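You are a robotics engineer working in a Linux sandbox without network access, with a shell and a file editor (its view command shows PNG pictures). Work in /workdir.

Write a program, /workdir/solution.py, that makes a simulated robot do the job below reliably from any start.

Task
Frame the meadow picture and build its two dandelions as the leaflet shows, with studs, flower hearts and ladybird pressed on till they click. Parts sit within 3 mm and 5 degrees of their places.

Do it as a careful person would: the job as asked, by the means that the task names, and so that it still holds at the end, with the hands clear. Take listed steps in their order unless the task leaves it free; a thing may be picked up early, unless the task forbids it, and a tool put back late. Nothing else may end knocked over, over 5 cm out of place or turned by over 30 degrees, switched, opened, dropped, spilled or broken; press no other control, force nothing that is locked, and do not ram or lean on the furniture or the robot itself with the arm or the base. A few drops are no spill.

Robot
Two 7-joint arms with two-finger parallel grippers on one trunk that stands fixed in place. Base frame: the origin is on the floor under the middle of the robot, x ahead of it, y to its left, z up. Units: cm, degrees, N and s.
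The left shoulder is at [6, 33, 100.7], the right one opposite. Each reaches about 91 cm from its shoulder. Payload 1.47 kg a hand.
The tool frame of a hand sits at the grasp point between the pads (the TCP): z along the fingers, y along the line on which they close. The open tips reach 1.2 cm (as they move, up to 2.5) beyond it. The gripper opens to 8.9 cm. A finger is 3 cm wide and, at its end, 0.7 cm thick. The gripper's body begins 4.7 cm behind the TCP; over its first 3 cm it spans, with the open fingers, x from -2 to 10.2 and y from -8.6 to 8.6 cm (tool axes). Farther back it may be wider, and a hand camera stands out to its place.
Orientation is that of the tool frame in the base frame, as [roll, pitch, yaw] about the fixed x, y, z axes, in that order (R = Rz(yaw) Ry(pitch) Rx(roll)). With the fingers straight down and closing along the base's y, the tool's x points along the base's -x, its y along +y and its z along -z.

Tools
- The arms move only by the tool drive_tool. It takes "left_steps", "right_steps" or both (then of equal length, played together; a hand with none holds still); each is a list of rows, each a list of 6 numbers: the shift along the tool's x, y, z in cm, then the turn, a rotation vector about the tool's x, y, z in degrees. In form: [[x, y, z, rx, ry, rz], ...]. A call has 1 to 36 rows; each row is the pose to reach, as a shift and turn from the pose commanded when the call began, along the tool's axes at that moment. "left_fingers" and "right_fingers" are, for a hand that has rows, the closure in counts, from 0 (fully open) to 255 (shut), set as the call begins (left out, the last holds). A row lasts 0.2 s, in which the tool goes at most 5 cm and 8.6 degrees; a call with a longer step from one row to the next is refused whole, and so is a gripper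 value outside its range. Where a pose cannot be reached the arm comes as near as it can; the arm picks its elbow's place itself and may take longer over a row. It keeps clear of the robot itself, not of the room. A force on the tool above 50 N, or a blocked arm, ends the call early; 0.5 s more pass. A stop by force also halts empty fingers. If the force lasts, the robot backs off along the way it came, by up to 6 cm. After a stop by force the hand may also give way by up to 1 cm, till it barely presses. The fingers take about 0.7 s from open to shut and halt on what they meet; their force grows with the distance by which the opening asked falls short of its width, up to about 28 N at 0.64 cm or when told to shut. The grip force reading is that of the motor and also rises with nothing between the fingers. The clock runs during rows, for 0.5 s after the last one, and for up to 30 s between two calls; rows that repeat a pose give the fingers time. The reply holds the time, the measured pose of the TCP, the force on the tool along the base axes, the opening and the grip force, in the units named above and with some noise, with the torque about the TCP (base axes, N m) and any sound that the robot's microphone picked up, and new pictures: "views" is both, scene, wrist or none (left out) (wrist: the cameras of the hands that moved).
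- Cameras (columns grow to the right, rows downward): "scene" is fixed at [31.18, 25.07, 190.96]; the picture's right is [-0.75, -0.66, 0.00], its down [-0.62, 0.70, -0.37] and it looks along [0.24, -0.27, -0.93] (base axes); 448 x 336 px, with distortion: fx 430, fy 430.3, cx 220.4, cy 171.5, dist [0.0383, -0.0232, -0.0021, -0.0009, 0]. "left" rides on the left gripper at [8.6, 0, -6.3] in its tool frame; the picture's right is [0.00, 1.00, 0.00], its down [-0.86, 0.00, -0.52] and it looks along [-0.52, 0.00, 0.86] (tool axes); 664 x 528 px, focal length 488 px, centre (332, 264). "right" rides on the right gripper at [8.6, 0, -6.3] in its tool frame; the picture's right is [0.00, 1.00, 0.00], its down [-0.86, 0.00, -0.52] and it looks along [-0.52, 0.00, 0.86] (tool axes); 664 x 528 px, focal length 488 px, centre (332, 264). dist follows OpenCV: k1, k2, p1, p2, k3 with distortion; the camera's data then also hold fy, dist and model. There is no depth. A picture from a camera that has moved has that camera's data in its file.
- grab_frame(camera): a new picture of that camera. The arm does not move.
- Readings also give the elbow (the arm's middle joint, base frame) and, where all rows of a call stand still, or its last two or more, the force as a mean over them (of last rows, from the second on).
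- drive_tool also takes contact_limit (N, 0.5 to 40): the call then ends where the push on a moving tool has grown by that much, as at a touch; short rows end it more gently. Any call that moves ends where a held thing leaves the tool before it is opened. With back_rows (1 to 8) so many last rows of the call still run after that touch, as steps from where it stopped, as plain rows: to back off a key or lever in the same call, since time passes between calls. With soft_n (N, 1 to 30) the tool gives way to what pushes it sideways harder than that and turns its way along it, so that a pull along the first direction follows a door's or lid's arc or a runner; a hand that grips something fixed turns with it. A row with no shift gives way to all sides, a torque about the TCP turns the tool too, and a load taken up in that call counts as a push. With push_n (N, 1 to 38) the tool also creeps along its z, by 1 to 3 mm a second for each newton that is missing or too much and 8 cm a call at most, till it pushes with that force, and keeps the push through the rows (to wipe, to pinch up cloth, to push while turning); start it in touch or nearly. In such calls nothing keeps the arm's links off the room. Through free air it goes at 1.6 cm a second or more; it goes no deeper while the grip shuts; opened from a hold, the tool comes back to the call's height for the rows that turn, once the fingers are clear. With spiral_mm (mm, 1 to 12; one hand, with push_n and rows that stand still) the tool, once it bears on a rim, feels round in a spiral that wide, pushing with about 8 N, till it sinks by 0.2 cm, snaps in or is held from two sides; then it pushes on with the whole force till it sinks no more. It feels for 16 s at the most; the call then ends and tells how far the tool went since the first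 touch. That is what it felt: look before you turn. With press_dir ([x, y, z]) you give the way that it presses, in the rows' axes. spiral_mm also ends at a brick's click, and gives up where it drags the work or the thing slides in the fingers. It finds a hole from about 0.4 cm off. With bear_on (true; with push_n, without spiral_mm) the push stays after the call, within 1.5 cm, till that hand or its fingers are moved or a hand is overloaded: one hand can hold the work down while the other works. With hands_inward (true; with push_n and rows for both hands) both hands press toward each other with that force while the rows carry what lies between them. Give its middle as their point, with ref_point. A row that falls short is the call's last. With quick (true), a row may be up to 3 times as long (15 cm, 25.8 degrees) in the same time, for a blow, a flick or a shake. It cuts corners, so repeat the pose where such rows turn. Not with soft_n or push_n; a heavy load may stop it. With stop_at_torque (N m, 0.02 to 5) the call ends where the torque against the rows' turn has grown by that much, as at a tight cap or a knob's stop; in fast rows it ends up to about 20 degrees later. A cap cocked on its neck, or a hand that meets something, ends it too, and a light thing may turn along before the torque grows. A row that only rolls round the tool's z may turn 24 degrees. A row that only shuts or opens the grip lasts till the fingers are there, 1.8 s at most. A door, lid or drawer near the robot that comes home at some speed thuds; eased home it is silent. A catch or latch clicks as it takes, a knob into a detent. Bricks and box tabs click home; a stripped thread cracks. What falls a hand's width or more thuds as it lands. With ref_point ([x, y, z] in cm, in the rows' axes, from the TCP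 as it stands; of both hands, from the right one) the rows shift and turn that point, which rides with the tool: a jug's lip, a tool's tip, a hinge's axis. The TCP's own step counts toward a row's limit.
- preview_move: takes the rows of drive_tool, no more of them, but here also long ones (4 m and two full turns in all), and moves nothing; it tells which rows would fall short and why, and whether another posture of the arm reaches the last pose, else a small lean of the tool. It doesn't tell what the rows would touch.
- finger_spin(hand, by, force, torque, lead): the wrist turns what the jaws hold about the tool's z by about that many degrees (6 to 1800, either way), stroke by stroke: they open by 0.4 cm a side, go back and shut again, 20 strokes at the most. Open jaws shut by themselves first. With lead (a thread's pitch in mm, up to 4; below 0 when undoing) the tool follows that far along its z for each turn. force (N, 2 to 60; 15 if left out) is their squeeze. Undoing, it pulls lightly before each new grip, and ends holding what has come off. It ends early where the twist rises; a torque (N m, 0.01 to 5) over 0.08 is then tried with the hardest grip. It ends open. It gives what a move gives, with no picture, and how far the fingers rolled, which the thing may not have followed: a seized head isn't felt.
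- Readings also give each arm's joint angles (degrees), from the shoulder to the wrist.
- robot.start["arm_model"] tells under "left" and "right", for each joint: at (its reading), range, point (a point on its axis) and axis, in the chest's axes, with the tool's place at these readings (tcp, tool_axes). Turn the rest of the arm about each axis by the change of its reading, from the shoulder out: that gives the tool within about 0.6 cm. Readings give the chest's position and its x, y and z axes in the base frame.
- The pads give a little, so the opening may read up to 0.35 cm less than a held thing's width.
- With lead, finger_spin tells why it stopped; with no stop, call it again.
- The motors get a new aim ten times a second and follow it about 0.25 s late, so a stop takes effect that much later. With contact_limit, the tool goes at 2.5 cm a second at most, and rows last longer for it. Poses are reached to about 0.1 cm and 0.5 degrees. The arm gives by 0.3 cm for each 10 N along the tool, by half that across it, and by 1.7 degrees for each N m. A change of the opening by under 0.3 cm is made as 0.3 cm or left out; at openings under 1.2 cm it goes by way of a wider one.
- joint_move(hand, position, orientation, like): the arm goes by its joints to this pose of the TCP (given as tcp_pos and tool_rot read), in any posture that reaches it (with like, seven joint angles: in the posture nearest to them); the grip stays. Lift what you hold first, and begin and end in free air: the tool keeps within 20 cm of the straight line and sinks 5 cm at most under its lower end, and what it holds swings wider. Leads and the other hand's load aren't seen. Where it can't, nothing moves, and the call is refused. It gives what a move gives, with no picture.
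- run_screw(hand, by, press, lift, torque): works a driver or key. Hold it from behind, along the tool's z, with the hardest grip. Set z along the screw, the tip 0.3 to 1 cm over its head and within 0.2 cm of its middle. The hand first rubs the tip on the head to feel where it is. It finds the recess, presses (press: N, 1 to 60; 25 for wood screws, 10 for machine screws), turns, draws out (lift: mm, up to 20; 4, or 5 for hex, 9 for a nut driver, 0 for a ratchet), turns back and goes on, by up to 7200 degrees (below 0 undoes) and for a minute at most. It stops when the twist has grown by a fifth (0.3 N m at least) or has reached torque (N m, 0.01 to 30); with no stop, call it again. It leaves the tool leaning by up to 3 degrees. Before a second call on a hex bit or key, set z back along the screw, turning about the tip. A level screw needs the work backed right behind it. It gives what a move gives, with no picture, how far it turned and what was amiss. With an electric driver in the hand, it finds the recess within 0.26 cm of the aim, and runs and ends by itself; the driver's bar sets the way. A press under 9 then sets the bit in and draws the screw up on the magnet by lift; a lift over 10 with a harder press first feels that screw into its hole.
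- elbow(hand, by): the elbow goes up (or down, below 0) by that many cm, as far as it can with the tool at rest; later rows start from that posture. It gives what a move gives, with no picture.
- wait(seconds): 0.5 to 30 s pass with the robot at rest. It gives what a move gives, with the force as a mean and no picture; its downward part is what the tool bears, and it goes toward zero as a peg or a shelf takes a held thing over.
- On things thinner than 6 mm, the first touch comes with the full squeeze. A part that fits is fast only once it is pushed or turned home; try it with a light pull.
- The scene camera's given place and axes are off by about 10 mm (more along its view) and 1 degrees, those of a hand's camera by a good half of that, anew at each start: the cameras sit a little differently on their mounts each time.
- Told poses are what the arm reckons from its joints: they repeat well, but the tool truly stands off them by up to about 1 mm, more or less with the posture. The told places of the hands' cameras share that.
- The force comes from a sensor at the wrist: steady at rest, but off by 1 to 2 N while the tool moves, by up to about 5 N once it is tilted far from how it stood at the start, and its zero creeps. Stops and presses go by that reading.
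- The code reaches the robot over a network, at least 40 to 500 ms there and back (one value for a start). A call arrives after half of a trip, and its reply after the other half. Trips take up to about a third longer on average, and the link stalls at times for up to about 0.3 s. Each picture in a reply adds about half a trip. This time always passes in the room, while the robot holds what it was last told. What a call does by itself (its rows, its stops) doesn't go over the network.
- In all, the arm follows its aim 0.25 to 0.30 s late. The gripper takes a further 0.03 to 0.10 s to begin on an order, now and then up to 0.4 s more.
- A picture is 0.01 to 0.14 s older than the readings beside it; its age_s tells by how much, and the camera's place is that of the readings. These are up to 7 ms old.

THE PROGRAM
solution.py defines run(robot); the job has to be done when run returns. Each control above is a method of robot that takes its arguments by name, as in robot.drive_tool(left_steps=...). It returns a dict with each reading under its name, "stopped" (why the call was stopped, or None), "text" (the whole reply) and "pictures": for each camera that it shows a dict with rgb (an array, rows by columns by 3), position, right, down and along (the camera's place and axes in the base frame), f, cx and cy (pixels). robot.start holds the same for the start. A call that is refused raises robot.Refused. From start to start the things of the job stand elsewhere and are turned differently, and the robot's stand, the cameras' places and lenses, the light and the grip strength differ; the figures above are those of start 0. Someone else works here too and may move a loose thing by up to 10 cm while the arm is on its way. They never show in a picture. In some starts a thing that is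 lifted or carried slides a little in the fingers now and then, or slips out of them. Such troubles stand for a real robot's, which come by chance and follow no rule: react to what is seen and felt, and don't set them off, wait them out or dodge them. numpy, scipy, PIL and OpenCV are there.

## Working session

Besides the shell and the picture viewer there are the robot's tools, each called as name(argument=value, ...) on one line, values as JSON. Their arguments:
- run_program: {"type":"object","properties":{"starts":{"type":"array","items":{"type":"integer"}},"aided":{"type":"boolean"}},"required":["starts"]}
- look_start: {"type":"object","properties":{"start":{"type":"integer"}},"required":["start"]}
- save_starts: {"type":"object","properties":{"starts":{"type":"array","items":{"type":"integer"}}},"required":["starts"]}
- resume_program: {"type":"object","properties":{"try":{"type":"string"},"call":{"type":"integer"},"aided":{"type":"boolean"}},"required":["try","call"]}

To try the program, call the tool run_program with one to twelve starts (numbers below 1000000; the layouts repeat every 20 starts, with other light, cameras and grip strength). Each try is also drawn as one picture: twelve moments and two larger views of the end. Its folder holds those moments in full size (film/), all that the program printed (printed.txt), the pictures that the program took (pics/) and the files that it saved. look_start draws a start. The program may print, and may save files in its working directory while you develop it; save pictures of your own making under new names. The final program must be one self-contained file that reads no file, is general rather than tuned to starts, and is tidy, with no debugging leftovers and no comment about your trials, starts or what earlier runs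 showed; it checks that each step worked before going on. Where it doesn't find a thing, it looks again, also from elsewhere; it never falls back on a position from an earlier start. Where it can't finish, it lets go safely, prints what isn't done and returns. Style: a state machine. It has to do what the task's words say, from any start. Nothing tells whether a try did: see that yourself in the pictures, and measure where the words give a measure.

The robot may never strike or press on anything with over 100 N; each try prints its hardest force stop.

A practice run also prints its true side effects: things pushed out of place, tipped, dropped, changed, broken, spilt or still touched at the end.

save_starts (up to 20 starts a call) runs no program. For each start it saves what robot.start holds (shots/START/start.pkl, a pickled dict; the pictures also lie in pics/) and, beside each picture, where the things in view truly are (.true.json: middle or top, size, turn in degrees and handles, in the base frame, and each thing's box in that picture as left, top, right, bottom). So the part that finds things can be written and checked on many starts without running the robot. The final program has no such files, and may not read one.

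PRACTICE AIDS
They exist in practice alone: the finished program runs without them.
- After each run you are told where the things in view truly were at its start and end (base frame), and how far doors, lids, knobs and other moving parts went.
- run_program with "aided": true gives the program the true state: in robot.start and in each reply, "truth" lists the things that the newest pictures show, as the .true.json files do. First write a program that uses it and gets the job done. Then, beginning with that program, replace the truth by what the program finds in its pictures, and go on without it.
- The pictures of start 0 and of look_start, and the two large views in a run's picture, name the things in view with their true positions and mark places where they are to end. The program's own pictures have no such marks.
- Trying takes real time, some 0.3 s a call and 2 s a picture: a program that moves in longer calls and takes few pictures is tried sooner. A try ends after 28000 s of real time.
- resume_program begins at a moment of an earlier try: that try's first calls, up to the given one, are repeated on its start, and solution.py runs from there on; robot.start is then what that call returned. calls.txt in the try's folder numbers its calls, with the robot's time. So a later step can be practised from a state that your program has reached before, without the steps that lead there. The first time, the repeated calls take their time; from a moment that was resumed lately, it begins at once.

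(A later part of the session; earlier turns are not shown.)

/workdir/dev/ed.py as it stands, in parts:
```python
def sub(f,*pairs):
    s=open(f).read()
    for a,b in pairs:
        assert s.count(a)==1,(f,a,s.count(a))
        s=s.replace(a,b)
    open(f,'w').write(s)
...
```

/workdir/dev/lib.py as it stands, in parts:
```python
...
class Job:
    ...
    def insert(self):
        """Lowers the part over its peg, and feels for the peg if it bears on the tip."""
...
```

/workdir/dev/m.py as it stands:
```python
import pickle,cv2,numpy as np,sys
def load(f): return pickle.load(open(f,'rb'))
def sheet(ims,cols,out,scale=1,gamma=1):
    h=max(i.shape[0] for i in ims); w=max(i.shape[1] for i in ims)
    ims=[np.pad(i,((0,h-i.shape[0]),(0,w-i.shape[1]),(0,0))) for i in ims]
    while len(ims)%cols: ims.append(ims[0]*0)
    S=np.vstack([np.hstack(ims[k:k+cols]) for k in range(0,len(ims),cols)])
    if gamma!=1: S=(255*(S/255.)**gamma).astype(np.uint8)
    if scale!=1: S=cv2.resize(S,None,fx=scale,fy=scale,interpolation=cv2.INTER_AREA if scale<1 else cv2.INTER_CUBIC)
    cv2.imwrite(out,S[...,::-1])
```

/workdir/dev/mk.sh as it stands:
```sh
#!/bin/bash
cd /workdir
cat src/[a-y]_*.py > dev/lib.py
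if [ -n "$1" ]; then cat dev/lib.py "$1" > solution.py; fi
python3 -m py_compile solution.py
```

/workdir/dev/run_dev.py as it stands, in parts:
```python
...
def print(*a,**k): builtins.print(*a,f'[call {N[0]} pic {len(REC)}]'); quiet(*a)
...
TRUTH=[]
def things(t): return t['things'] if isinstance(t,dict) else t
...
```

```bash
cd /workdir; cat src/g_job.py
```

```text
# ---------------------------------------------------------------- the job

class State(Enum):
    FIND_BOARD = auto()
    CALIBRATE = auto()
    SEARCH = auto()
    CHOOSE = auto()
    SLIDE = auto()
    PICK = auto()
    RELAY = auto()
    ALIGN = auto()
    INSERT = auto()
    CHECK = auto()
    RETAKE = auto()
    PRESS = auto()
    RESTORE = auto()
    RECOVER = auto()
    SET_ASIDE = auto()
    FIND_LOST = auto()
    REFIND_BOARD = auto()
    GIVE_UP = auto()
    DONE = auto()


PATIENCE = 70    # states that one step of the leaflet may take
SEARCHES = ((48, 330), (46, 250), (32, 150), (40, 30), (26, 90))    # distance, right hand's wind
BOARD_VIEWS = ((0, 0, 40, 330), (-7, 0, 36, 255), (-3, -7, 42, 180), (0, 7, 34, 90))


class Job:
    """The state machine. Each state is a method that returns the next state."""

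    def __init__(self, robot):
        self.robot = robot
        self.hands = [Hand(robot, "right"), Hand(robot, "left")]
        self.hand = self.hands[0]
        self.scene = self.plan = self.seat = self.destination = self.trouble = None
        self.holding = self.calibrated = self.unpressed = False
        self.effort = self.searches = self.slides = 0
        self.failures, self.faults = [], []

    def run(self):
        state = State.FIND_BOARD
        while state is not State.DONE:
            self.effort += 1
            try:
                state = self.give_up() if self.effort > PATIENCE else getattr(self, state.name.lower())()
            except (Trouble, ValueError, self.robot.Refused) as trouble:
                print(f"{state.name}: {trouble}")
                self.trouble, state = trouble, State.RECOVER

    @property
    def steps(self):
        return LEAFLET[len(self.scene.mounted):] if self.scene else LEAFLET

    def planner(self):
        return Planner(self.scene, self.hands, self.hand, self.failures)

    def next_step(self):
        self.effort = self.searches = self.slides = 0
        self.failures = []
        return State.CHOOSE

    # ---- moving about

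    def use(self, hand):
        """Makes this the working hand; the other one goes out of its way."""
        if hand is not self.hand:
            self.travel(self.hand.parking)
            self.hand = hand
        if hand.table:
            self.scene.board = shifted(self.scene.board, Z * (hand.table - self.scene.table))

    def travel(self, goal):
        hand, load = self.hand, np.zeros((0, 3))
        if self.holding:
            load = apply(self.plan.grip, self.plan.part.kind.shape.points)
        (start, *stops), stride = self.planner().route(hand, goal, load)
        if norm(at(start) - at(hand.aim)) > 0.5:
            hand.move(start)
        for stop in stops:
            hand.swing(stop, stride)
        if norm(at(goal) - at(stops[-1])) > 0.1:
            hand.move(goal)

    def look_at(self, target, distance, wind):
        """A picture of the target from a safe pose, or None if there is none."""
        hand, relief = self.hand, Relief(self.scene)
        for other in sorted(range(30, 331, 30), key=lambda w: abs(w - wind)):
            pose = hand.viewpoint(target, distance, other)
            if pose is not None and relief.room(hand.body(pose, hand.width)) == 3:
                self.travel(pose)
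                return hand.look()
        return None

    def explore(self, distance, wind, around, enough=lambda: False):
        """Looks over the working hand's half of the table, outward from a place."""
        scene, hand = self.scene, self.hand
        offset = FINE.xy - at(scene.home)[:2]
        todo = (hand.side * offset[..., 1] > -2) & (np.abs(offset) < (30, 52)).all(-1)
        hand.grip(FULL_OPENING)
        while not enough():
            table = FINE.morph(scene.level_ground(), cv2.MORPH_DILATE, 1.5)
            places = FINE.xy[FINE.morph(todo & table, cv2.MORPH_OPEN, 1.5)]
            if not len(places):
                return
            nearest = places[norm(places - around[:2], axis=1).argmin()]
            target = places[norm(places - nearest, axis=1) < 0.45 * distance].mean(0)
            todo &= np.minimum(norm(FINE.xy - target, axis=2), norm(FINE.xy - nearest, axis=2)) > 5
            view = self.look_at(np.r_[target, scene.table], distance, hand.mirrored(wind))
            if view:
                scene.observe(view)
                seen = FINE.morph(FINE.from_above(view, scene.table)[1], cv2.MORPH_ERODE, 3)
                todo &= ~seen | (norm(FINE.xy - at(view.pose)[:2], axis=2) > 0.95 * distance)

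    def take(self, kind, pick):
        """Goes round a part from above it and shuts the fingers on it."""
        hand = self.hand
        hand.move(pick @ frame(-2.6 * Z))
        if hand.feel(pick, 3, 0.3) and norm(at(hand.pose) - at(pick)) > 0.3:
            raise Trouble(f"the fingers met something at the {kind.name}")
        hand.grip(kind.width - SQUEEZE)
        log("width", hand.width)
        if not hand.holds(kind):
            raise Trouble(f"the fingers hold {hand.width:.2f} cm, not a {kind.name}")

    def lift(self):
        self.hand.move(self.planner().raised(self.hand.aim, hand_points(0)))

    def let_go(self):
        self.hand.grip(self.hand.width + RELEASE)
        self.holding = False
        self.lift()

    # ---- getting to know the place

    def find_board(self):
        """Looks for the board from one place after another."""
        self.scene = None
        for hand in sorted(self.hands, key=lambda h: h is not self.hand):
            hand.forget_camera()
            if at(hand.pose)[2] < 100:
                hand.move(shifted(hand.aim, Z * 6), opening=FULL_OPENING)
        hand = self.hand = self.hands[0]
        self.hands[1].swing(self.hands[1].parking)
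        for x, y, wind in ((62, -5, 330), (62, 15, 300), (72, -15, 300), (52, 0, 240)):
            hand.swing(hand.viewpoint(np.array([x, y, 76]), 50, wind))
            board = spot_board(hand.look(), BOARD, np.arange(64, 85, 2.5), [])
            if board is not None:
                self.scene = Scene(board)
                return State.CALIBRATE
        print("The picture board was not found.")
        return State.GIVE_UP

    def touch_board(self, board, views):
        """How much higher the board is felt to be than seen; adds two close pictures of it."""
        hand = self.hand
        touch = tool_pose(apply(board, (-8.7, 7 * hand.side, SLAB_TOP + tip_reach(0))),
                          yaw_of(board) - 90 * hand.side)
        hand.swing(hand.first_in_reach(shifted(touch, (3, 0, 14)), shifted(touch, Z * 14)))
        views.append(hand.look())
        hand.move(shifted(touch, Z * 6), opening=0)
        if not hand.feel(shifted(touch, Z * -2.2), 2, 0.15):
            raise Trouble("the fingers did not meet the board")
        rise = Z * (at(hand.pose)[2] - at(touch)[2])
        hand.move(shifted(touch, Z * 12))
        hand.grip(FULL_OPENING)
        places = (apply(board, (-6, 4 * hand.side, 16)), at(hand.aim))
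        hand.swing(hand.first_in_reach(*(tool_pose(p, yaw_of(board) + 90 * hand.side) for p in places)))
        views.append(hand.look())
        return rise

    def calibrate(self):
        """Each hand finds how its camera sits, feels the table's level and maps its side."""
        scene = self.scene
        for hand in self.hands:
            self.use(hand)
            views = []
            for x, y, distance, wind in BOARD_VIEWS:
                target = at(scene.board) + (x, y * hand.side, 0)
                hand.swing(hand.viewpoint(target, distance, hand.mirrored(wind)))
                views.append(hand.look())
            board = fit_camera(hand, views, scene.board, False)
            rise = self.touch_board(board, views)
            hand.camera_error = inv(views[0].told) @ shifted(views[0].pose, rise)
            scene.board = scene.home = fit_camera(hand, views, shifted(board, rise), True)
            hand.doubt, hand.table, hand.table_colour = 0, scene.table, scene.table_colour(views[0])
            for view in views[:len(BOARD_VIEWS)]:
                scene.observe(view)
            self.explore(*SEARCHES[0], at(scene.board))
        self.calibrated = True
        return State.SEARCH if scene.missing() else State.CHOOSE

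    def search(self):
        """Looks again for missing parts, each time from elsewhere."""
        scene, around = self.scene, at(self.hand.pose)
        self.searches += 1
        for hand in sorted(self.hands, key=lambda h: h is not self.hand):
            if scene.missing():
                self.use(hand)
                self.explore(*SEARCHES[self.searches % len(SEARCHES)], around,
                             lambda: not scene.missing())
        return State.SEARCH if scene.missing() and self.searches < 3 else State.CHOOSE

    # ---- one part

    def choose(self):
        """Decides what comes next: a search, a slide of the board, a relay or a mounting."""
        scene, planner, steps = self.scene, self.planner(), self.steps
        if not steps:
            return State.RESTORE
        if steps[0].kind in scene.missing() and self.searches < len(SEARCHES):
            return State.SEARCH
        parts = [part for part in scene.loose if part.kind is steps[0].kind]
        if not parts:
            print(f"No {steps[0].kind.name} was found.")
            return State.GIVE_UP
        seat, plan = scene.board @ steps[0].seat, None
        if scene.mounted and self.slides < 3:
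            shift, blockers = planner.slide(steps)
            if blockers:
                plan = planner.relay(blockers, reserved=scene.footprint(2, shift))
            elif shift.any():
                self.destination = shifted(scene.board, shift)
                return State.SLIDE
        self.plan = plan or planner.direct(parts, seat) or planner.relay(parts, seat)
        if self.plan:
            return State.PICK
        print(f"No way was found to bring a {steps[0].kind.name} to its seat.")
        return State.SEARCH if self.searches < 2 else State.GIVE_UP

    def pick(self):
        """Measures the part from close by and grips it."""
        scene, plan, old, kind = self.scene, self.plan, self.plan.part, self.plan.part.kind
        self.use(plan.hand)
        self.hand.clicked = False
        self.hand.grip(plan.opening)
        self.travel(stand_off(kind, plan.pick))
        part = min((p for p in scene.observe(self.hand.look()) if p.kind is kind),
                   key=lambda p: norm(at(p.pose) - at(old.pose)), default=None)
        if part is None or not part.overlaps(old):
            scene.loose = [p for p in scene.loose if p is not old]
            raise Trouble(f"the {kind.name} is not where it was")
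        turn = wrap(yaw_of(part.pose) - yaw_of(old.pose), kind.period) if kind.period else 0
        shift = at(part.pose) - at(old.pose)
        pick = twisted(plan.pick, np.r_[shift, Z * turn], at(old.pose))
        if (abs(turn) > 20 or norm(shift) > 1.5 or self.hand.spare(pick) < -0.5
                or not Relief(scene, part).room(self.hand.body(pick, plan.opening))):
            return State.CHOOSE
        self.take(kind, pick)
        plan.part, plan.pick = part, pick
        if not self.measure_grip(self.hand.look()) and len(self.failures) < 3:
            raise Trouble(f"the {kind.name} does not lie between the fingers as it should")
        self.holding = True
        scene.ground |= part.footprint(0.4)
        scene.loose.remove(part)
        return State.ALIGN if plan.spot is None else State.RELAY

    def measure_grip(self, view):
        """Fits the held part to the picture; tells whether it was found between the fingers."""
        if not self.hand.holds(self.plan.part.kind):
            raise Trouble(f"the {self.plan.part.kind.name} is no longer held")
        pose = held_pose(view, self.plan.part.kind, self.plan.grip)
        if pose is not None:
            self.plan.grip = inv(view.tool) @ pose
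        return pose is not None

    def relay(self):
        """Sets the held part down on the table."""
        plan, hand, planner = self.plan, self.hand, self.planner()
        way = planner.put(plan, plan.spot)
        if way is None:
            return State.SET_ASIDE
        self.travel(planner.raised(way[1], at(plan.grip)[None]))
        self.measure_grip(hand.look())
        put = flat(at(plan.spot), yaw_of(hand.pose @ plan.grip)) @ inv(plan.grip)
        hand.move(placed(put, at(hand.aim)))
        if not hand.feel(shifted(put, Z * -1), 2.5, 0.2):
            raise Trouble(f"the {plan.part.kind.name} did not meet the table")
        pose = hand.pose @ plan.grip
        plan.part.pose = flat(np.r_[at(pose)[:2], self.scene.table], yaw_of(pose))
        self.scene.loose.append(plan.part)
        self.let_go()
        return State.CHOOSE

    def align(self):
        """Measures the held part and its peg in one picture."""
        scene, plan, hand, step = self.scene, self.plan, self.hand, self.steps[0]
        kind, planner = step.kind, self.planner()
        way = planner.put(plan, scene.board @ step.seat)
        if way is None or plan.tries > 3:
            return State.SET_ASIDE
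        plan.tries += 1
        self.travel(planner.hover(hand, kind, way[1], plan.grip))
        view = hand.look()
        if not self.measure_grip(view):
            raise Trouble(f"the {kind.name} does not sit in the fingers as it should")
        held = view.tool @ plan.grip
        seat = scene.locate_seat(view, step, kind.shape.cover(held, 0.1))
        debug(view, [(kind.shape, held), (scene.assembly, seat @ inv(step.seat))], kind.shape.cover(held, -0.01))
        turn = wrap(yaw_of(seat) - yaw_of(held), kind.period) if kind.period else 0
        if abs(turn) > 20 or norm(lean_of(held)) > 10:
            return State.ALIGN
        self.seat = flat(at(seat), yaw_of(held) + turn)
        if kind.is_rail:
            hole = min(apply(self.seat, kind.holes), key=lambda h: norm(h - at(view.pose)))
            self.seat = twisted(self.seat, np.r_[0, 0, 0, Z * (0, 0, 0.5, -0.5)[plan.tries - 1]], hole)
        return State.INSERT

    def gaps(self):
        """How far each hole of the held part stands above its place."""
        kind = self.plan.part.kind
        if kind.shape.solids:
            self.measure_grip(self.hand.look())
        return (apply(self.hand.pose @ self.plan.grip, kind.holes) - apply(self.seat, kind.holes))[:, 2]

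    def insert(self):
        """Lowers the part over its peg, and feels for the peg if it bears on the tip."""
        plan, hand, step = self.plan, self.hand, self.steps[0]
        seated = self.seat @ inv(plan.grip)
        above = shifted(seated, Z * (step.depth + 0.8))
        hand.move(placed(above, np.r_[at(above)[:2], at(hand.aim)[2]]), above)
        hand.clicked = False
        hand.feel(shifted(seated, Z * -0.4), 5, 0.15)
        log("touch", at(hand.pose) - at(seated))
        gaps = self.gaps()
        log("insert", gaps, step.depth, hand.clicked)
        if gaps.min() > 0.42 and not hand.clicked:
            hand.spiral()
            gaps = self.gaps()
            log("spiral", gaps, at(hand.pose) - at(seated))
        if not hand.clicked and (gaps.min() > 0.5 or gaps.max() > 0.5 + 0.3 * step.depth):
            raise Trouble(f"the {step.kind.name} did not go onto its peg")
        plan.pick, plan.part.pose = hand.aim, self.seat
        self.let_go()
        return State.CHECK

    def check(self):
        """Looks whether the part sits on its seat; a click is proof enough."""
        scene, hand, step = self.scene, self.hand, self.steps[0]
        view = None
        if step.kind.is_rail:
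            view = self.look_at(at(self.seat), 32, hand.wind(hand.pose))
        sits = scene.shows_mounted(view or hand.look(), step)
        if not sits and not hand.clicked and not self.plan.retaken:
            return State.RETAKE
        return self.seated()

    def seated(self):
        step = self.steps[0]
        self.scene.mounted.append(step)
        self.unpressed = step.kind.clicks and not self.hand.clicked
        return State.PRESS if self.unpressed else self.next_step()

    def retake(self):
        """Grips again a part that does not seem to sit well on its seat."""
        plan, kind = self.plan, self.plan.part.kind
        plan.retaken = True
        self.travel(plan.pick @ frame(-STAND_OFF * Z))
        self.take(kind, plan.pick)
        self.holding = True
        return State.ALIGN

    def press(self):
        """Presses the cap home with the tips of the shut fingers."""
        scene, plan, hand, step = self.scene, self.plan, self.hand, self.scene.mounted[-1]
        plan.presses += 1
        if plan.presses > 1:
            self.travel(plan.pick @ frame(-STAND_OFF * Z))
            scene.locate_board(hand.look())
        top = apply(scene.board @ step.seat, Z * step.kind.height)
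        touch = placed(plan.pick, top - plan.pick[:3, 2] * tip_reach(0))
        hand.move(placed(touch, np.r_[at(touch)[:2], at(hand.aim)[2] + 0.5]), opening=0)
        hand.move(shifted(touch, Z * 1.2))
        for force in (20, 28, 36):
            hand.feel(shifted(touch, Z * -3), force, 0.15)
            log("press", force, hand.clicked, at(hand.pose) - at(touch))
            hand.move(shifted(touch, Z * 1.2))
            if hand.clicked:
                break
        if not hand.clicked and plan.presses < 2:
            return State.PRESS
        if not hand.clicked:
            self.faults.append(f"{step} did not click")
        self.unpressed = False
        return self.next_step()

    # ---- the board

    def slide(self):
        """Draws the board over the table by its near rail, which the pegs hold."""
        scene, handle = self.scene, Part(LONG_RAIL, self.scene.board @ LEAFLET[0].seat)
        self.slides += 1
        way = self.destination @ inv(scene.board)
        plans = (next((plan for plan in self.planner().picks(handle, hand, False)
                       if hand.spare(way @ plan.pick) > 0.5 and plan.pick[2, 2] < -0.999), None)
                 for hand in self.hands)
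        plan = min(filter(None, plans), key=lambda plan: plan.cost, default=None)
        if plan is None:
            raise Trouble("no hand can slide the board")
        hand, grip = plan.hand, inv(plan.pick) @ scene.board
        self.use(hand)
        hand.grip(plan.opening)
        self.travel(stand_off(LONG_RAIL, plan.pick))
        scene.locate_board(hand.look())
        self.take(LONG_RAIL, scene.board @ inv(grip))
        try:
            hand.feel(scene.on_table(self.destination) @ inv(grip), 12, 0.5)
        finally:
            scene.board = scene.on_table(hand.pose @ grip)
        self.let_go()
        scene.locate_board(hand.look())
        log("slid", at(scene.board) - at(self.destination), yaw_of(scene.board) - yaw_of(self.destination))
        return State.CHOOSE

    def restore(self):
        """Puts the board back where it stood, and takes the hand away to where it sees the picture."""
        scene = self.scene
        if norm((at(scene.board) - at(scene.home))[:2]) > 0.6 and self.slides < 3:
            self.destination = scene.home
            return State.SLIDE
        if self.look_at(at(scene.board), 42, self.hand.mirrored(300)) is None:
            self.travel(self.hand.parking)
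        print("Not done: " + ", ".join(self.faults) if self.faults else "The picture is finished.")
        return State.DONE

    # ---- when things go wrong

    def recover(self):
        """Gets the hand clear, and goes on according to what it holds."""
        plan, hand = self.plan, self.hand
        if not self.calibrated:
            return State.FIND_BOARD
        if plan:
            self.failures.append((plan.hand, plan.hand.wind(plan.pick)))
        if self.holding:
            plan.part.pose = hand.pose @ plan.grip
        if self.holding and hand.holds(plan.part.kind):
            self.lift()
        else:
            self.let_go()
        return State.REFIND_BOARD if isinstance(self.trouble, BoardMoved) else self.resumed()

    def resumed(self):
        if self.holding:
            return State.ALIGN if self.plan.spot is None else State.RELAY
        if self.plan and self.plan.part.kind in self.scene.missing():
            return State.FIND_LOST
        return State.PRESS if self.unpressed else State.CHOOSE

    def set_aside(self):
        """Finds a spot for the held part, so that it can be taken anew."""
        plan, planner = self.plan, self.planner()
        plan.spot = next((spot for spot in planner.spots(plan.part) if planner.put(plan, spot)), None)
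        return State.GIVE_UP if plan.spot is None else State.RELAY

    def find_lost(self):
        """Looks from several sides for a part that has slipped out or was moved."""
        hand, scene, part, step = self.hand, self.scene, self.plan.part, self.steps[0]
        log("LOST", at(part.pose))
        place, wind = at(scene.on_table(part.pose)), hand.wind(hand.pose)
        hand.grip(FULL_OPENING)
        for distance, turn in ((26, 0), (30, 90), (22, 270), (34, 180)):
            view = self.look_at(place, part.kind.length + distance, (wind + turn) % 360)
            if view:
                scene.observe(view)
                if part.kind not in scene.missing():
                    return State.CHOOSE
                if part.kind is step.kind and scene.shows_mounted(view, step):
                    return self.seated()
        return State.SEARCH

    def refind_board(self):
        """Looks for the board from afar; someone may have moved it."""
        scene, hand = self.scene, self.hand
        for wind in (330, 240, 150, 60):
            view = self.look_at(at(scene.board), 50, hand.mirrored(wind))
            load = self.plan.part.kind.shape.cover(hand.pose @ self.plan.grip, 0.2) if self.holding else []
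            board = view and spot_board(view, scene.assembly, [scene.table], load)
            if board is not None:
                moved = scene.on_table(board) @ inv(scene.board)
                if norm(at(moved @ scene.board) - at(scene.board)) > 1.5:
                    scene.home = shifted(scene.home, at(moved @ scene.board) - at(scene.board))
                scene.board = moved @ scene.board
                scene.locate_board(view, load)
                return self.resumed()
        return State.GIVE_UP

    def give_up(self):
        """Sets down what is held, takes the hand away and tells what is not done."""
        with suppress(Trouble, ValueError, self.robot.Refused):
            if self.holding and self.set_aside() is State.RELAY:
                self.relay()
        with suppress(Trouble, ValueError, self.robot.Refused):
            if self.holding:
                self.hand.feel(shifted(self.hand.aim, Z * -15), 2.5)
            if self.scene:
                self.let_go()
                self.travel(self.hand.parking)
        unpressed = [f"{self.scene.mounted[-1]} did not click"] if self.unpressed else []
        print("Not done:", ", ".join(self.faults + unpressed + [str(step) for step in self.steps]))
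        return State.DONE
```

```bash
cd /workdir; cat src/h_dev.py dev/run_dev.py dev/drop.py dev/res.sh dev/ed.py dev/sh.py dev/crop.py dev/mp.py dev/ld.py; ls runs; df -h . | tail -1
```

```text
def log(*a): pass
def debug(*a): pass


import pickle,time,sys,traceback
T0=time.time(); REC=[]; N=[0]; JOB=[None]
def fmt(a):
    if isinstance(a,str) or a is None or isinstance(a,(bool,np.bool_)): return str(a)
    return str(np.round(np.asarray(a,float),2).tolist())
import builtins
LOG=open('log.txt','w',buffering=1)
def quiet(*a,**k): builtins.print(*a,file=LOG)
def print(*a,**k): builtins.print(*a,f'[call {N[0]} pic {len(REC)}]'); quiet(*a)
def log(*a):
    quiet('   ',*[fmt(x) for x in a])
    if a[0] in('LOST','spiral'): builtins.print('   ',*[fmt(x) for x in a],JOB[0].plan.part.kind.name,f'[call {N[0]} pic {len(REC)}]')
def debug(view,items,cover=[]):
    im=(255*(view.rgb/255.)**.75).astype(np.uint8)
    for k,(shape,pose) in enumerate(items):
        p,n=view.contour(shape,pose,cover if k else [],900)
        for u in view.project(p)[::2]: cv2.circle(im,tuple(np.rint(u*16).astype(int)),6,(255,0,255),-1,cv2.LINE_AA,4)
    cv2.imwrite(f'dbg_{len(REC)-1:03d}.jpg',im[...,::-1])
class Spy:
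    def __init__(s,r): s.r=r; s.start=r.start; s.Refused=r.Refused; s.t=0
    def __getattr__(s,n):
        def f(**k):
            N[0]+=1; rep=getattr(s.r,n)(**k); s.t=rep.get('t',s.t)
            st=rep.get('stopped')
            if rep.get('truth') and rep.get('pictures'): TRUTH.append((len(REC),rep['truth']))
            extra=[x for x in rep if not x.startswith(('left_','right_','chest')) and x not in ('stopped','text','t','pictures','truth','stops so far','taken') and not x.startswith(('stopped','hardest')) and 'joints allow' not in x and x!='heard' or (x=='heard' and rep[x]!='snap')]
            if (st and 'as was asked' not in st) or extra: (quiet if 'spiral_mm' in k else print)('    #',N[0],n,str(st)[:160],[(x,rep[x]) for x in extra])
            return rep
        return f
_look=Hand.look
def look(s):
    v=_look(s); j=JOB[0]; sc=j.scene
    REC.append(dict(hand=s.name,mount=s.mount,err=s.camera_error,rgb=cv2.imencode('.png',v.rgb,[cv2.IMWRITE_PNG_COMPRESSION,1])[1],told=v.told,width=v.width,f=v.focal,state=j.now,board=sc and sc.board,mounted=sc and len(sc.mounted),colour=s.table_colour,grip=j.plan.grip if j.holding else None,kind=j.plan.part.kind.name if j.plan else None,loose=sc and [(p.kind.name,p.pose) for p in sc.loose]))
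    return v
Hand.look=look
def save(job):
    sc=job.scene
    d=dict(hands=[(h.camera_error,h.table_colour,h.aim,h.mount,h.table) for h in job.hands],hand=job.hands.index(job.hand),board=sc.board,home=sc.home,ground=np.packbits(sc.ground),loose=[(p.kind.name,p.pose) for p in sc.loose],mounted=len(sc.mounted))
    pickle.dump(d,open(f'ck_{N[0]}.pkl','wb'))
def restore(job,blob):
    d=pickle.loads(blob); K={k.name:k for k in KINDS}
    for h,(e,c,a,m,t) in zip(job.hands,d['hands']): h.camera_error,h.table_colour,h.aim,h.mount,h.table,h.doubt=e,c,a,m,t,0
    job.hand=job.hands[d['hand']]; sc=job.scene=Scene(d['home']); sc.board=d['board']; sc.ground=np.unpackbits(d['ground']).reshape(FINE.shape)>0
    sc.loose=[Part(K[n],p,Counter({K[n]:1})) for n,p in d['loose']]; sc.mounted=LEAFLET[:d['mounted']]
    job.calibrated=True; job.find_board=lambda: State.CHOOSE
RESUME=None
TRUTH=[]
def things(t): return t['things'] if isinstance(t,dict) else t
def verdict(robot,job):
    T=[]
    try:
        if job.holding or job.steps: print('VERDICT FAIL unfinished'); return
        for p,d in (((-3.6,-7,2),16),((0,0,0),42)):
            job.look_at(apply(job.scene.board,p),d,job.hand.mirrored(300)); T+=things(TRUTH[-1][1])
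    except Exception as e: print('verdict look',e)
    b=[t for t in T if t['name']=='meadow picture']
    c=[t['centre'][:2] for t in T if t['name']=='corner stud']; c=np.unique(c,axis=0)
    if len(c)!=4: print('VERDICT studs?',c); return
    c=c[np.argsort(c[:,1])]; yaw=bearing(c[2:].mean(0)-c[:2].mean(0))-90
    b=[dict(centre=np.r_[c.mean(0),0],yaw=yaw-90)]
    B=flat((*b[0]['centre'][:2],74),yaw); bad=[]; o=99
    for st in LEAFLET:
        want=apply(B@st.seat,Z*st.kind.height/2); t=min(T,key=lambda t:norm(t['centre']-want)); d=t['centre']-want
        if t.get('tilt',0)>4 or norm(d[:2])>.3 or abs(d[2])>.11 or abs(max(t['size'][:2])-st.kind.length)>.15: bad.append((str(st),t['name'],d.round(2).tolist()))
        if st.kind is LADYBIRD: o=wrap(t['yaw']-b[0]['yaw'])
    b0=next((t for _,tt in [(0,robot.start['truth'])]+TRUTH for t in things(tt) if t['name']=='meadow picture'))
    print('VERDICT','OK' if not bad and abs(o)<5 else 'FAIL',bad[:4],'ladybird %.1f'%o,'board moved',(np.array(b[0]['centre'])-b0['centre'])[:2].round(1).tolist(),'%.1f'%(b[0]['yaw']-b0['yaw']))
def run(robot):
    spy=Spy(robot)
    if RESUME:
        spy.start=dict(pickle.loads(RESUME[2]),**{k:v for k,v in robot.start.items() if k!='pictures'}); N[0]=RESUME[0]
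    job=JOB[0]=Job(spy)
    if RESUME: restore(job,RESUME[1])
    else: pickle.dump({'arm_model':robot.start['arm_model'],'pictures':{n:{k:v for k,v in p.items() if k!='rgb'} for n,p in robot.start['pictures'].items()}},open('start.pkl','wb'))
    for st in State:
        name=st.name.lower()
        if hasattr(job,name):
            def wrapd(f=getattr(job,name),name=name):
                job.now=name; p=job.plan
                if name=='choose': save(job)
                if name=='pick': quiet(f"PICK {p.part.kind.name} {at(p.part.pose)[:2].round(1)} {p.hand.name} wind {p.hand.wind(p.pick):.0f} lean {norm(lean_of(p.pick@FINGERS_DOWN)):.0f} cost {p.cost:.1f} spot {None if p.spot is None else at(p.spot)[:2]} | call {N[0]} pic {len(REC)} t {spy.t:.0f} real {time.time()-T0:.0f}")
                elif name not in('choose','check','align','insert','press'): (print if name in('search','set_aside','retake','refind_board','find_lost') else quiet)(name.upper(),f'| call {N[0]} pic {len(REC)} t {spy.t:.0f}',fmt(at(job.destination)-at(job.scene.board)) if name=='slide' else [k.name for k in job.scene.missing()] if name=='search' else '')
                return f()
            setattr(job,name,wrapd)
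    try: job.run()
    except Exception: print(traceback.format_exc())
    if 'truth' in robot.start: verdict(robot,job)
    print('END calls',N[0],'pics',len(REC),'t',spy.t,'real',round(time.time()-T0),'MB',__import__('resource').getrusage(0).ru_maxrss//1024)
    pickle.dump(dict(truth=TRUTH,views=REC,ground=job.scene and job.scene.ground),open('rec.pkl','wb'))

def _choose(job):
    rng=np.random.default_rng(SEED); sc=job.scene
    for part in sorted(sc.loose,key=lambda p:(p.kind.is_rail,rng.random())):
        if not WANT(part.kind): continue
        try:
            steps=[s for s in LEAFLET if s.kind is part.kind]; step=steps[rng.integers(len(steps))]
            part=min((p for p in sc.loose if p.kind is part.kind),key=lambda p:norm(at(p.pose)-at(part.pose)))
            pl=job.planner(); job.plan=pl.direct([part],sc.board@step.seat)
            if not job.plan: print('no plan',part.kind.name); continue
            job.now='pick'
            if Job.pick(job) is not State.ALIGN: continue
            plan,hand=job.plan,job.hand; pl=job.planner(); put=pl.put(plan,sc.board@step.seat)[1]
            hov=pl.hover(hand,part.kind,put,plan.grip); job.travel(hov)
            u=rng.uniform(-1,1); hand.move(shifted(hov,(at(put)-at(hov))*(1,1,0)*u+np.r_[rng.normal(size=2)*.4,0]))
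            hand.grip(hand.width+1.5); job.holding=False; job.now='lost'; job.plan=plan
            hand.grip(FULL_OPENING); w=hand.wind(hand.pose); below=np.r_[at(hand.pose)[:2],sc.table+1]
            for dw in (0,90 if w<180 else -90): job.look_at(below,part.kind.length+24,w+dw)
            nm={'long rail':'long','short rail':'short','stud':'stud'}.get(part.kind.name,part.kind.name.split()[0])
            print(part.kind.name,'u %.1f'%u,'below',fmt(below-at(sc.board)),[(t['name'],fmt(t['centre']-at(sc.board)),t['tilt']) for t in things(TRUTH[-1][1]) if nm in t['name'] and (t['tilt'] or norm(t['centre']-below)<9)])
        except Trouble as e: print('trouble',e); job.let_go()
    return State.DONE
Job.choose=_choose
verdict=lambda *a:None
#!/bin/bash
# res.sh TRY CALL : solution.py that resumes from that checkpoint
cd /workdir; dev/mk.sh dev/run_dev.py
python3 - "$1" "$2" <<'P' >> solution.py
import sys,glob
t,c=sys.argv[1:]; st=t.split('_')[1]
print('RESUME=',(int(c),open(f'runs/{t}/ck_{c}.pkl','rb').read(),open(sorted(glob.glob(f'runs/*_{st}/start.pkl'))[0],'rb').read()))
P
def sub(f,*pairs):
    s=open(f).read()
    for a,b in pairs:
        assert s.count(a)==1,(f,a,s.count(a))
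        s=s.replace(a,b)
    open(f,'w').write(s)
def between(f,a,b,new):
    s=open(f).read(); i=s.index(a); j=s.index(b,i+1) if b else len(s)
    open(f,'w').write(s[:i]+new+s[j:])
# sh.py RUN i j k ... : sheet of recorded views with the known parts drawn
from ld import *
R=recs(sys.argv[1]); ims=[]
for k in map(int,sys.argv[2:]):
    r=R[k]
    if r['board'] is None: ims.append(r['rgb']); continue
    v,S=setup(r); im=draw(v,[(S.assembly,S.board)]+[(p.kind.shape,p.pose) for p in S.loose],gamma=.75)
    cv2.putText(im,f"{k} {r['state']} {r['kind']}",(5,20),0,.6,(255,255,0),2); ims.append(im)
while len(ims)%2 and len(ims)>1: ims.append(ims[0]*0)
cv2.imwrite('v/s1.png',(np.vstack([np.hstack(ims[i:i+2]) for i in range(0,len(ims),2)]) if len(ims)>1 else ims[0])[...,::-1])
# crop.py RUN half i j ... : centre crops
from ld import *
R=recs(sys.argv[1]); h=int(sys.argv[2]); ims=[]
for k in map(int,sys.argv[3:]):
    im=(255*(R[k]['rgb']/255.)**.8).astype(np.uint8)[max(0,235-h):235+h,332-h:332+h]; im=cv2.resize(im,(400,400),interpolation=cv2.INTER_CUBIC)
    cv2.putText(im,f"{k} {R[k]['kind']}",(5,20),0,.6,(255,0,255),2); ims.append(im)
while len(ims)%4: ims.append(ims[0]*0)
cv2.imwrite('v/s1.png',np.vstack([np.hstack(ims[i:i+4]) for i in range(0,len(ims),4)])[...,::-1])
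# mp.py RUN [CALL]: map at a checkpoint
from ld import *
class FR:
    def __init__(s,run):
        s.start=dict(load('shots/0/start.pkl')); s.start.update({k:v for k,v in load(run+'/start.pkl').items() if k!='pictures'})
def ck(run,call=None):
    run=glob.glob(f'runs/{run}')[0]
    f=f'{run}/ck_{call}.pkl' if call else max(glob.glob(run+'/ck_*.pkl'),key=lambda f:int(f.split('_')[-1][:-4]))
    d=load(f); rb=FR(run); job=Job(rb)
    for h,(e,c,a,m,t) in zip(job.hands,d['hands']): h.camera_error,h.table_colour,h.aim,h.mount,h.table,h.doubt=e,c,a,m,t,0; h.pose=a
    job.hand=job.hands[d['hand']]; sc=job.scene=Scene(d['home']); sc.board=d['board']; sc.ground=np.unpackbits(d['ground']).reshape(FINE.shape)>0
    sc.loose=[Part(K[n],p) for n,p in d['loose']]; sc.mounted=LEAFLET[:d['mounted']]
    return job
def picture(sc):
    low,tall=sc.terrain(); im=np.zeros(FINE.shape+(3,),np.uint8)
    im[...,0]=np.clip((tall-sc.table)*9,0,255); im[...,1]=sc.ground*120; im[...,2]=(low>sc.table+1)*160
    im[sc.footprint()]=(200,160,100)
    for p in sc.loose: im[p.footprint()]=255
    im=np.ascontiguousarray(im[::-1,::-1])
    for p in sc.loose: c=np.array(FINE.shape)-FINE.cells(at(p.pose)); cv2.putText(im,p.kind.name[:8],(int(c[1]),int(c[0])),0,.35,(255,255,0))
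    return im[...,::-1]
if __name__=='__main__':
    ims=[picture(ck(*a.split(':')).scene) for a in sys.argv[1:]]
    while len(ims)%2: ims.append(ims[0]*0)
    cv2.imwrite('v/s1.png',np.vstack([np.hstack(ims[i:i+2]) for i in range(0,len(ims),2)]))
import sys; sys.path.insert(0,'/workdir/dev')
from lib import *; import pickle,time,glob,json
from m import sheet,load
np.set_printoptions(suppress=True,linewidth=200)
class FH:
    def __init__(s,r): s.mount=r['mount']; s.camera_error=r['err'].copy(); s.doubt=0; s.width=8.9
def mkview(h,d):
    h.width=d['width']; T=d['told']; h.pose=T@inv(h.mount)
    return View(h,dict(rgb=d['rgb'],f=d['f'],cx=332,cy=264,position=at(T),right=T[:3,0],down=T[:3,1],along=T[:3,2]))
def loadrec(path):
    rec=load(path); out={}
    for n in ('right','left'):
        h=FH(rec[n]); h.name=n; out[n]=(h,[mkview(h,d) for d in rec[n]['views']],rec[n]['board'])
    return out
def draw(v,items,scale=1,gamma=0.8,cover=[]):
    im=(255*(v.rgb/255.)**gamma).astype(np.uint8)
    if scale!=1: im=cv2.resize(im,None,fx=scale,fy=scale,interpolation=cv2.INTER_CUBIC)
    for shape,pose in items:
        p,n=v.contour(shape,pose,cover,900)
        for u in (v.project(p)+.5)*scale-.5: cv2.circle(im,tuple(np.rint(u*16).astype(int)),8,(255,0,255),-1,cv2.LINE_AA,4)
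    return im

def scatter(rows,out='v/s1.png'):
    im=np.full((900,1800,3),230,np.uint8)
    f=[lambda a,b,l:(int(100+(a+.2)*380),int(150-b*280)),lambda a,b,l:(int(1000+(a+.2)*380),int(350-l*330))]
    for k in (0,1):
        for a in np.arange(-.25,1.9,.25): p=f[k](a,0,0); cv2.line(im,(p[0],0),(p[0],900),(190,190,190)); cv2.putText(im,'%.2f'%a,(p[0],890),0,.4,(0,0,0))
        for y in np.arange(-2.5,1.1,.25): p=f[k](-.4,y,y); cv2.line(im,(k*900,p[1]),(k*900+900,p[1]),(190,190,190)); cv2.putText(im,'%.2f'%y,(k*900,p[1]),0,.4,(0,0,0))
        for n,a,b,l,c in rows:
            p=f[k](a,b,l); cv2.circle(im,p,7,tuple(int(x) for x in c),-1); cv2.putText(im,n,(p[0]-4,p[1]+4),0,.4,(0,0,0) if sum(c)>250 else (255,255,255))
    cv2.imwrite(out,im[...,::-1])

K={k.name:k for k in KINDS}
def recs(run):
    R=load(sorted(glob.glob(f'runs/{run}/rec.pkl') or glob.glob(f'runs/{run}*/rec.pkl'))[0])['views']
    for r in R:
        if r['rgb'].ndim<3: r['rgb']=cv2.imdecode(r['rgb'],1)
    return R
def setup(r):
    h=FH(r); h.table_colour=r['colour']; h.name=r['hand']; v=mkview(h,r)
    S=Scene(r['board']); S.mounted=LEAFLET[:r['mounted']]; S.loose=[Part(K[n],p) for n,p in r['loose']]
    return v,S
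002_start0
003_start0
004_start0
005_start0
006_start0
007_start0
008_start0
009_start0
009_start12
009_start2
010_start0
010_start3
011_start0
011_start12
011_start2
012_start12
013_start12
014_start0
015_start0
016_start0
017_start0
018_start0
019_start0
020_start0
021_start0
021_start1
021_start3
022_start0
022_start1
022_start2
022_start4
022_start5
022_start6
023_start0
023_start10
023_start11
023_start12
023_start13
023_start14
023_start15
023_start2
023_start3
023_start7
023_start8
023_start9
024_start14
025_start10
025_start12
025_start15
025_start16
025_start17
025_start18
025_start19
025_start3
/dev/vda        252G  5.4G   76G   7% /
```

```bash
cd /workdir; python3 - <<'P'
import sys; sys.path.insert(0,'dev')
from ed import *
sub('dev/run_dev.py',("""    b0=next((t for _,tt in [(0,robot.start['truth'])]+TRUTH for t in things(tt) if t['name']=='meadow picture'))""","""    b0=next((t for _,tt in [(0,robot.start['truth'])]+TRUTH for t in things(tt) if t['name']=='meadow picture'),dict(centre=b[0]['centre'],yaw=b[0]['yaw']))"""))
P
dev/mk.sh dev/run_dev.py; tail -15 runs/025_start12/log.txt; cd dev; sed -i 's#^import sys; sys.path.insert(0,.*#&; import os; os.chdir("/workdir")#' ld.py; head -1 ld.py; cd ..; python3 dev/mp.py 025_start12; ls runs/025_start12 | head -80 | tr '\n' ' '
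```

```text
    pegs 0.98 [0.01, -0.01, 0.0]
    touch [0.07, -0.02, 0.01]
    insert [0.01] 1.75 False
    board 0.73 [0.09, 0.02, 0.04] -0.05 bare 0.99 [-0.01, 0.0, 0.0] 0.07
    check grey small ring (right flower) 1.0 0.04 0.1
PICK yellow heart [84.1 11.5] left wind 135 lean 45 cost 4.6 spot [72. 11.] | call 391 pic 89 t 748 real 453
No way was found to bring a yellow heart to its seat.
SEARCH | call 401 pic 90 t 766 []
No way was found to bring a yellow heart to its seat.
SEARCH | call 401 pic 90 t 766 []
No way was found to bring a yellow heart to its seat.
GIVE_UP | call 401 pic 90 t 766 
Not done: yellow heart (left flower), brown heart (right flower), ladybird (meadow)
VERDICT FAIL unfinished
END calls 407 pics 90 t 778.9 real 465 MB 305
import sys; sys.path.insert(0,'/workdir/dev'); import os; os.chdir("/workdir")
calls.txt ck_121.pkl ck_141.pkl ck_164.pkl ck_186.pkl ck_209.pkl ck_234.pkl ck_261.pkl ck_284.pkl ck_308.pkl ck_330.pkl ck_349.pkl ck_368.pkl ck_391.pkl ck_401.pkl ck_68.pkl ck_87.pkl ck_97.pkl dbg_023.jpg dbg_025.jpg dbg_030.jpg dbg_032.jpg dbg_035.jpg dbg_038.jpg dbg_041.jpg dbg_044.jpg dbg_047.jpg dbg_049.jpg dbg_052.jpg dbg_054.jpg dbg_057.jpg dbg_059.jpg dbg_062.jpg dbg_064.jpg dbg_067.jpg dbg_068.jpg dbg_071.jpg dbg_072.jpg dbg_075.jpg dbg_076.jpg dbg_079.jpg dbg_080.jpg dbg_083.jpg dbg_084.jpg dbg_087.jpg dbg_088.jpg film film.png log.txt pics printed.txt rec.pkl solution.py start.pkl 
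```

look_start(start=12)

```text
t: 0.0
left_tcp_pos: [44.92, 11.29, 101.48]
left_tool_rot: [180.0, 0.0, -180.0]
left_ft_force: [0.0, 0.0, 0.0]
left_wrist_torque: [0.0, 0.0, 0.0]
left_width: 8.88
left_grasp_force: 0.1
left_joint angles: [32.0, -6.1, -2.7, 115.8, -0.3, 70.3, -150.6]
left_elbow: [7.89, 32.11, 130.41]
right_tcp_pos: [43.34, -36.69, 101.74]
right_tool_rot: [-180.0, 0.1, -180.0]
right_ft_force: [0.0, 0.0, 0.0]
right_wrist_torque: [0.0, 0.0, 0.0]
right_width: 8.88
right_grasp_force: 0.1
right_joint angles: [-56.5, -28.3, 42.2, 127.8, 19.3, 74.8, 156.9]
right_elbow: [3.21, -22.31, 128.3]
chest position: [0.0, -0.0, 100.69]
chest axes: [[1.0, 0.0, 0.0], [0.0, 1.0, 0.0], [0.0, 0.0, 1.0]]
pictures: runs/026_start12/pics/000_scene.png, runs/026_start12/pics/000_right.png, runs/026_start12/pics/000_left.png
```

View /workdir/v/s1.png

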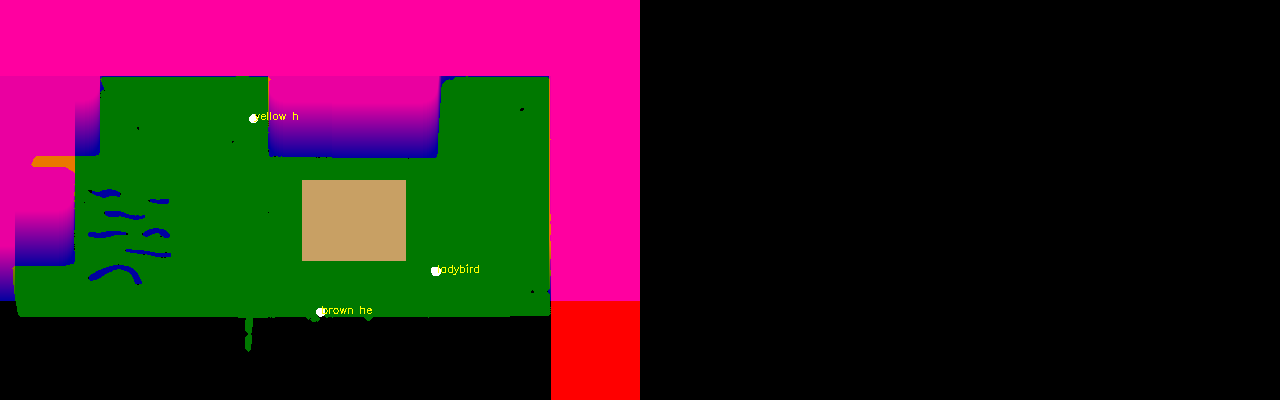

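View /workdir/runs/026_start12/pics/000_scene.png

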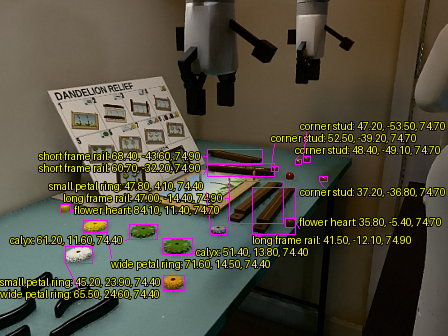

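```bash
cd /workdir; python3 dev/sh.py 025_start12 89 12 13 14; python3 - <<'P'
import json,glob
for s in (12,0,5):
    f=glob.glob(f'shots/{s}/pics/*scene*.true.json')[0]
    t=json.load(open(f)); t=t['things'] if isinstance(t,dict) else t
    print(s,[ (x['name'],x.get('centre'),x.get('size'),x.get('yaw'),x.get('tilt')) for x in t if 'leaf' in x['name'] or 'picture' in x['name']])
P
```

```text
12 []
0 []
5 []
```

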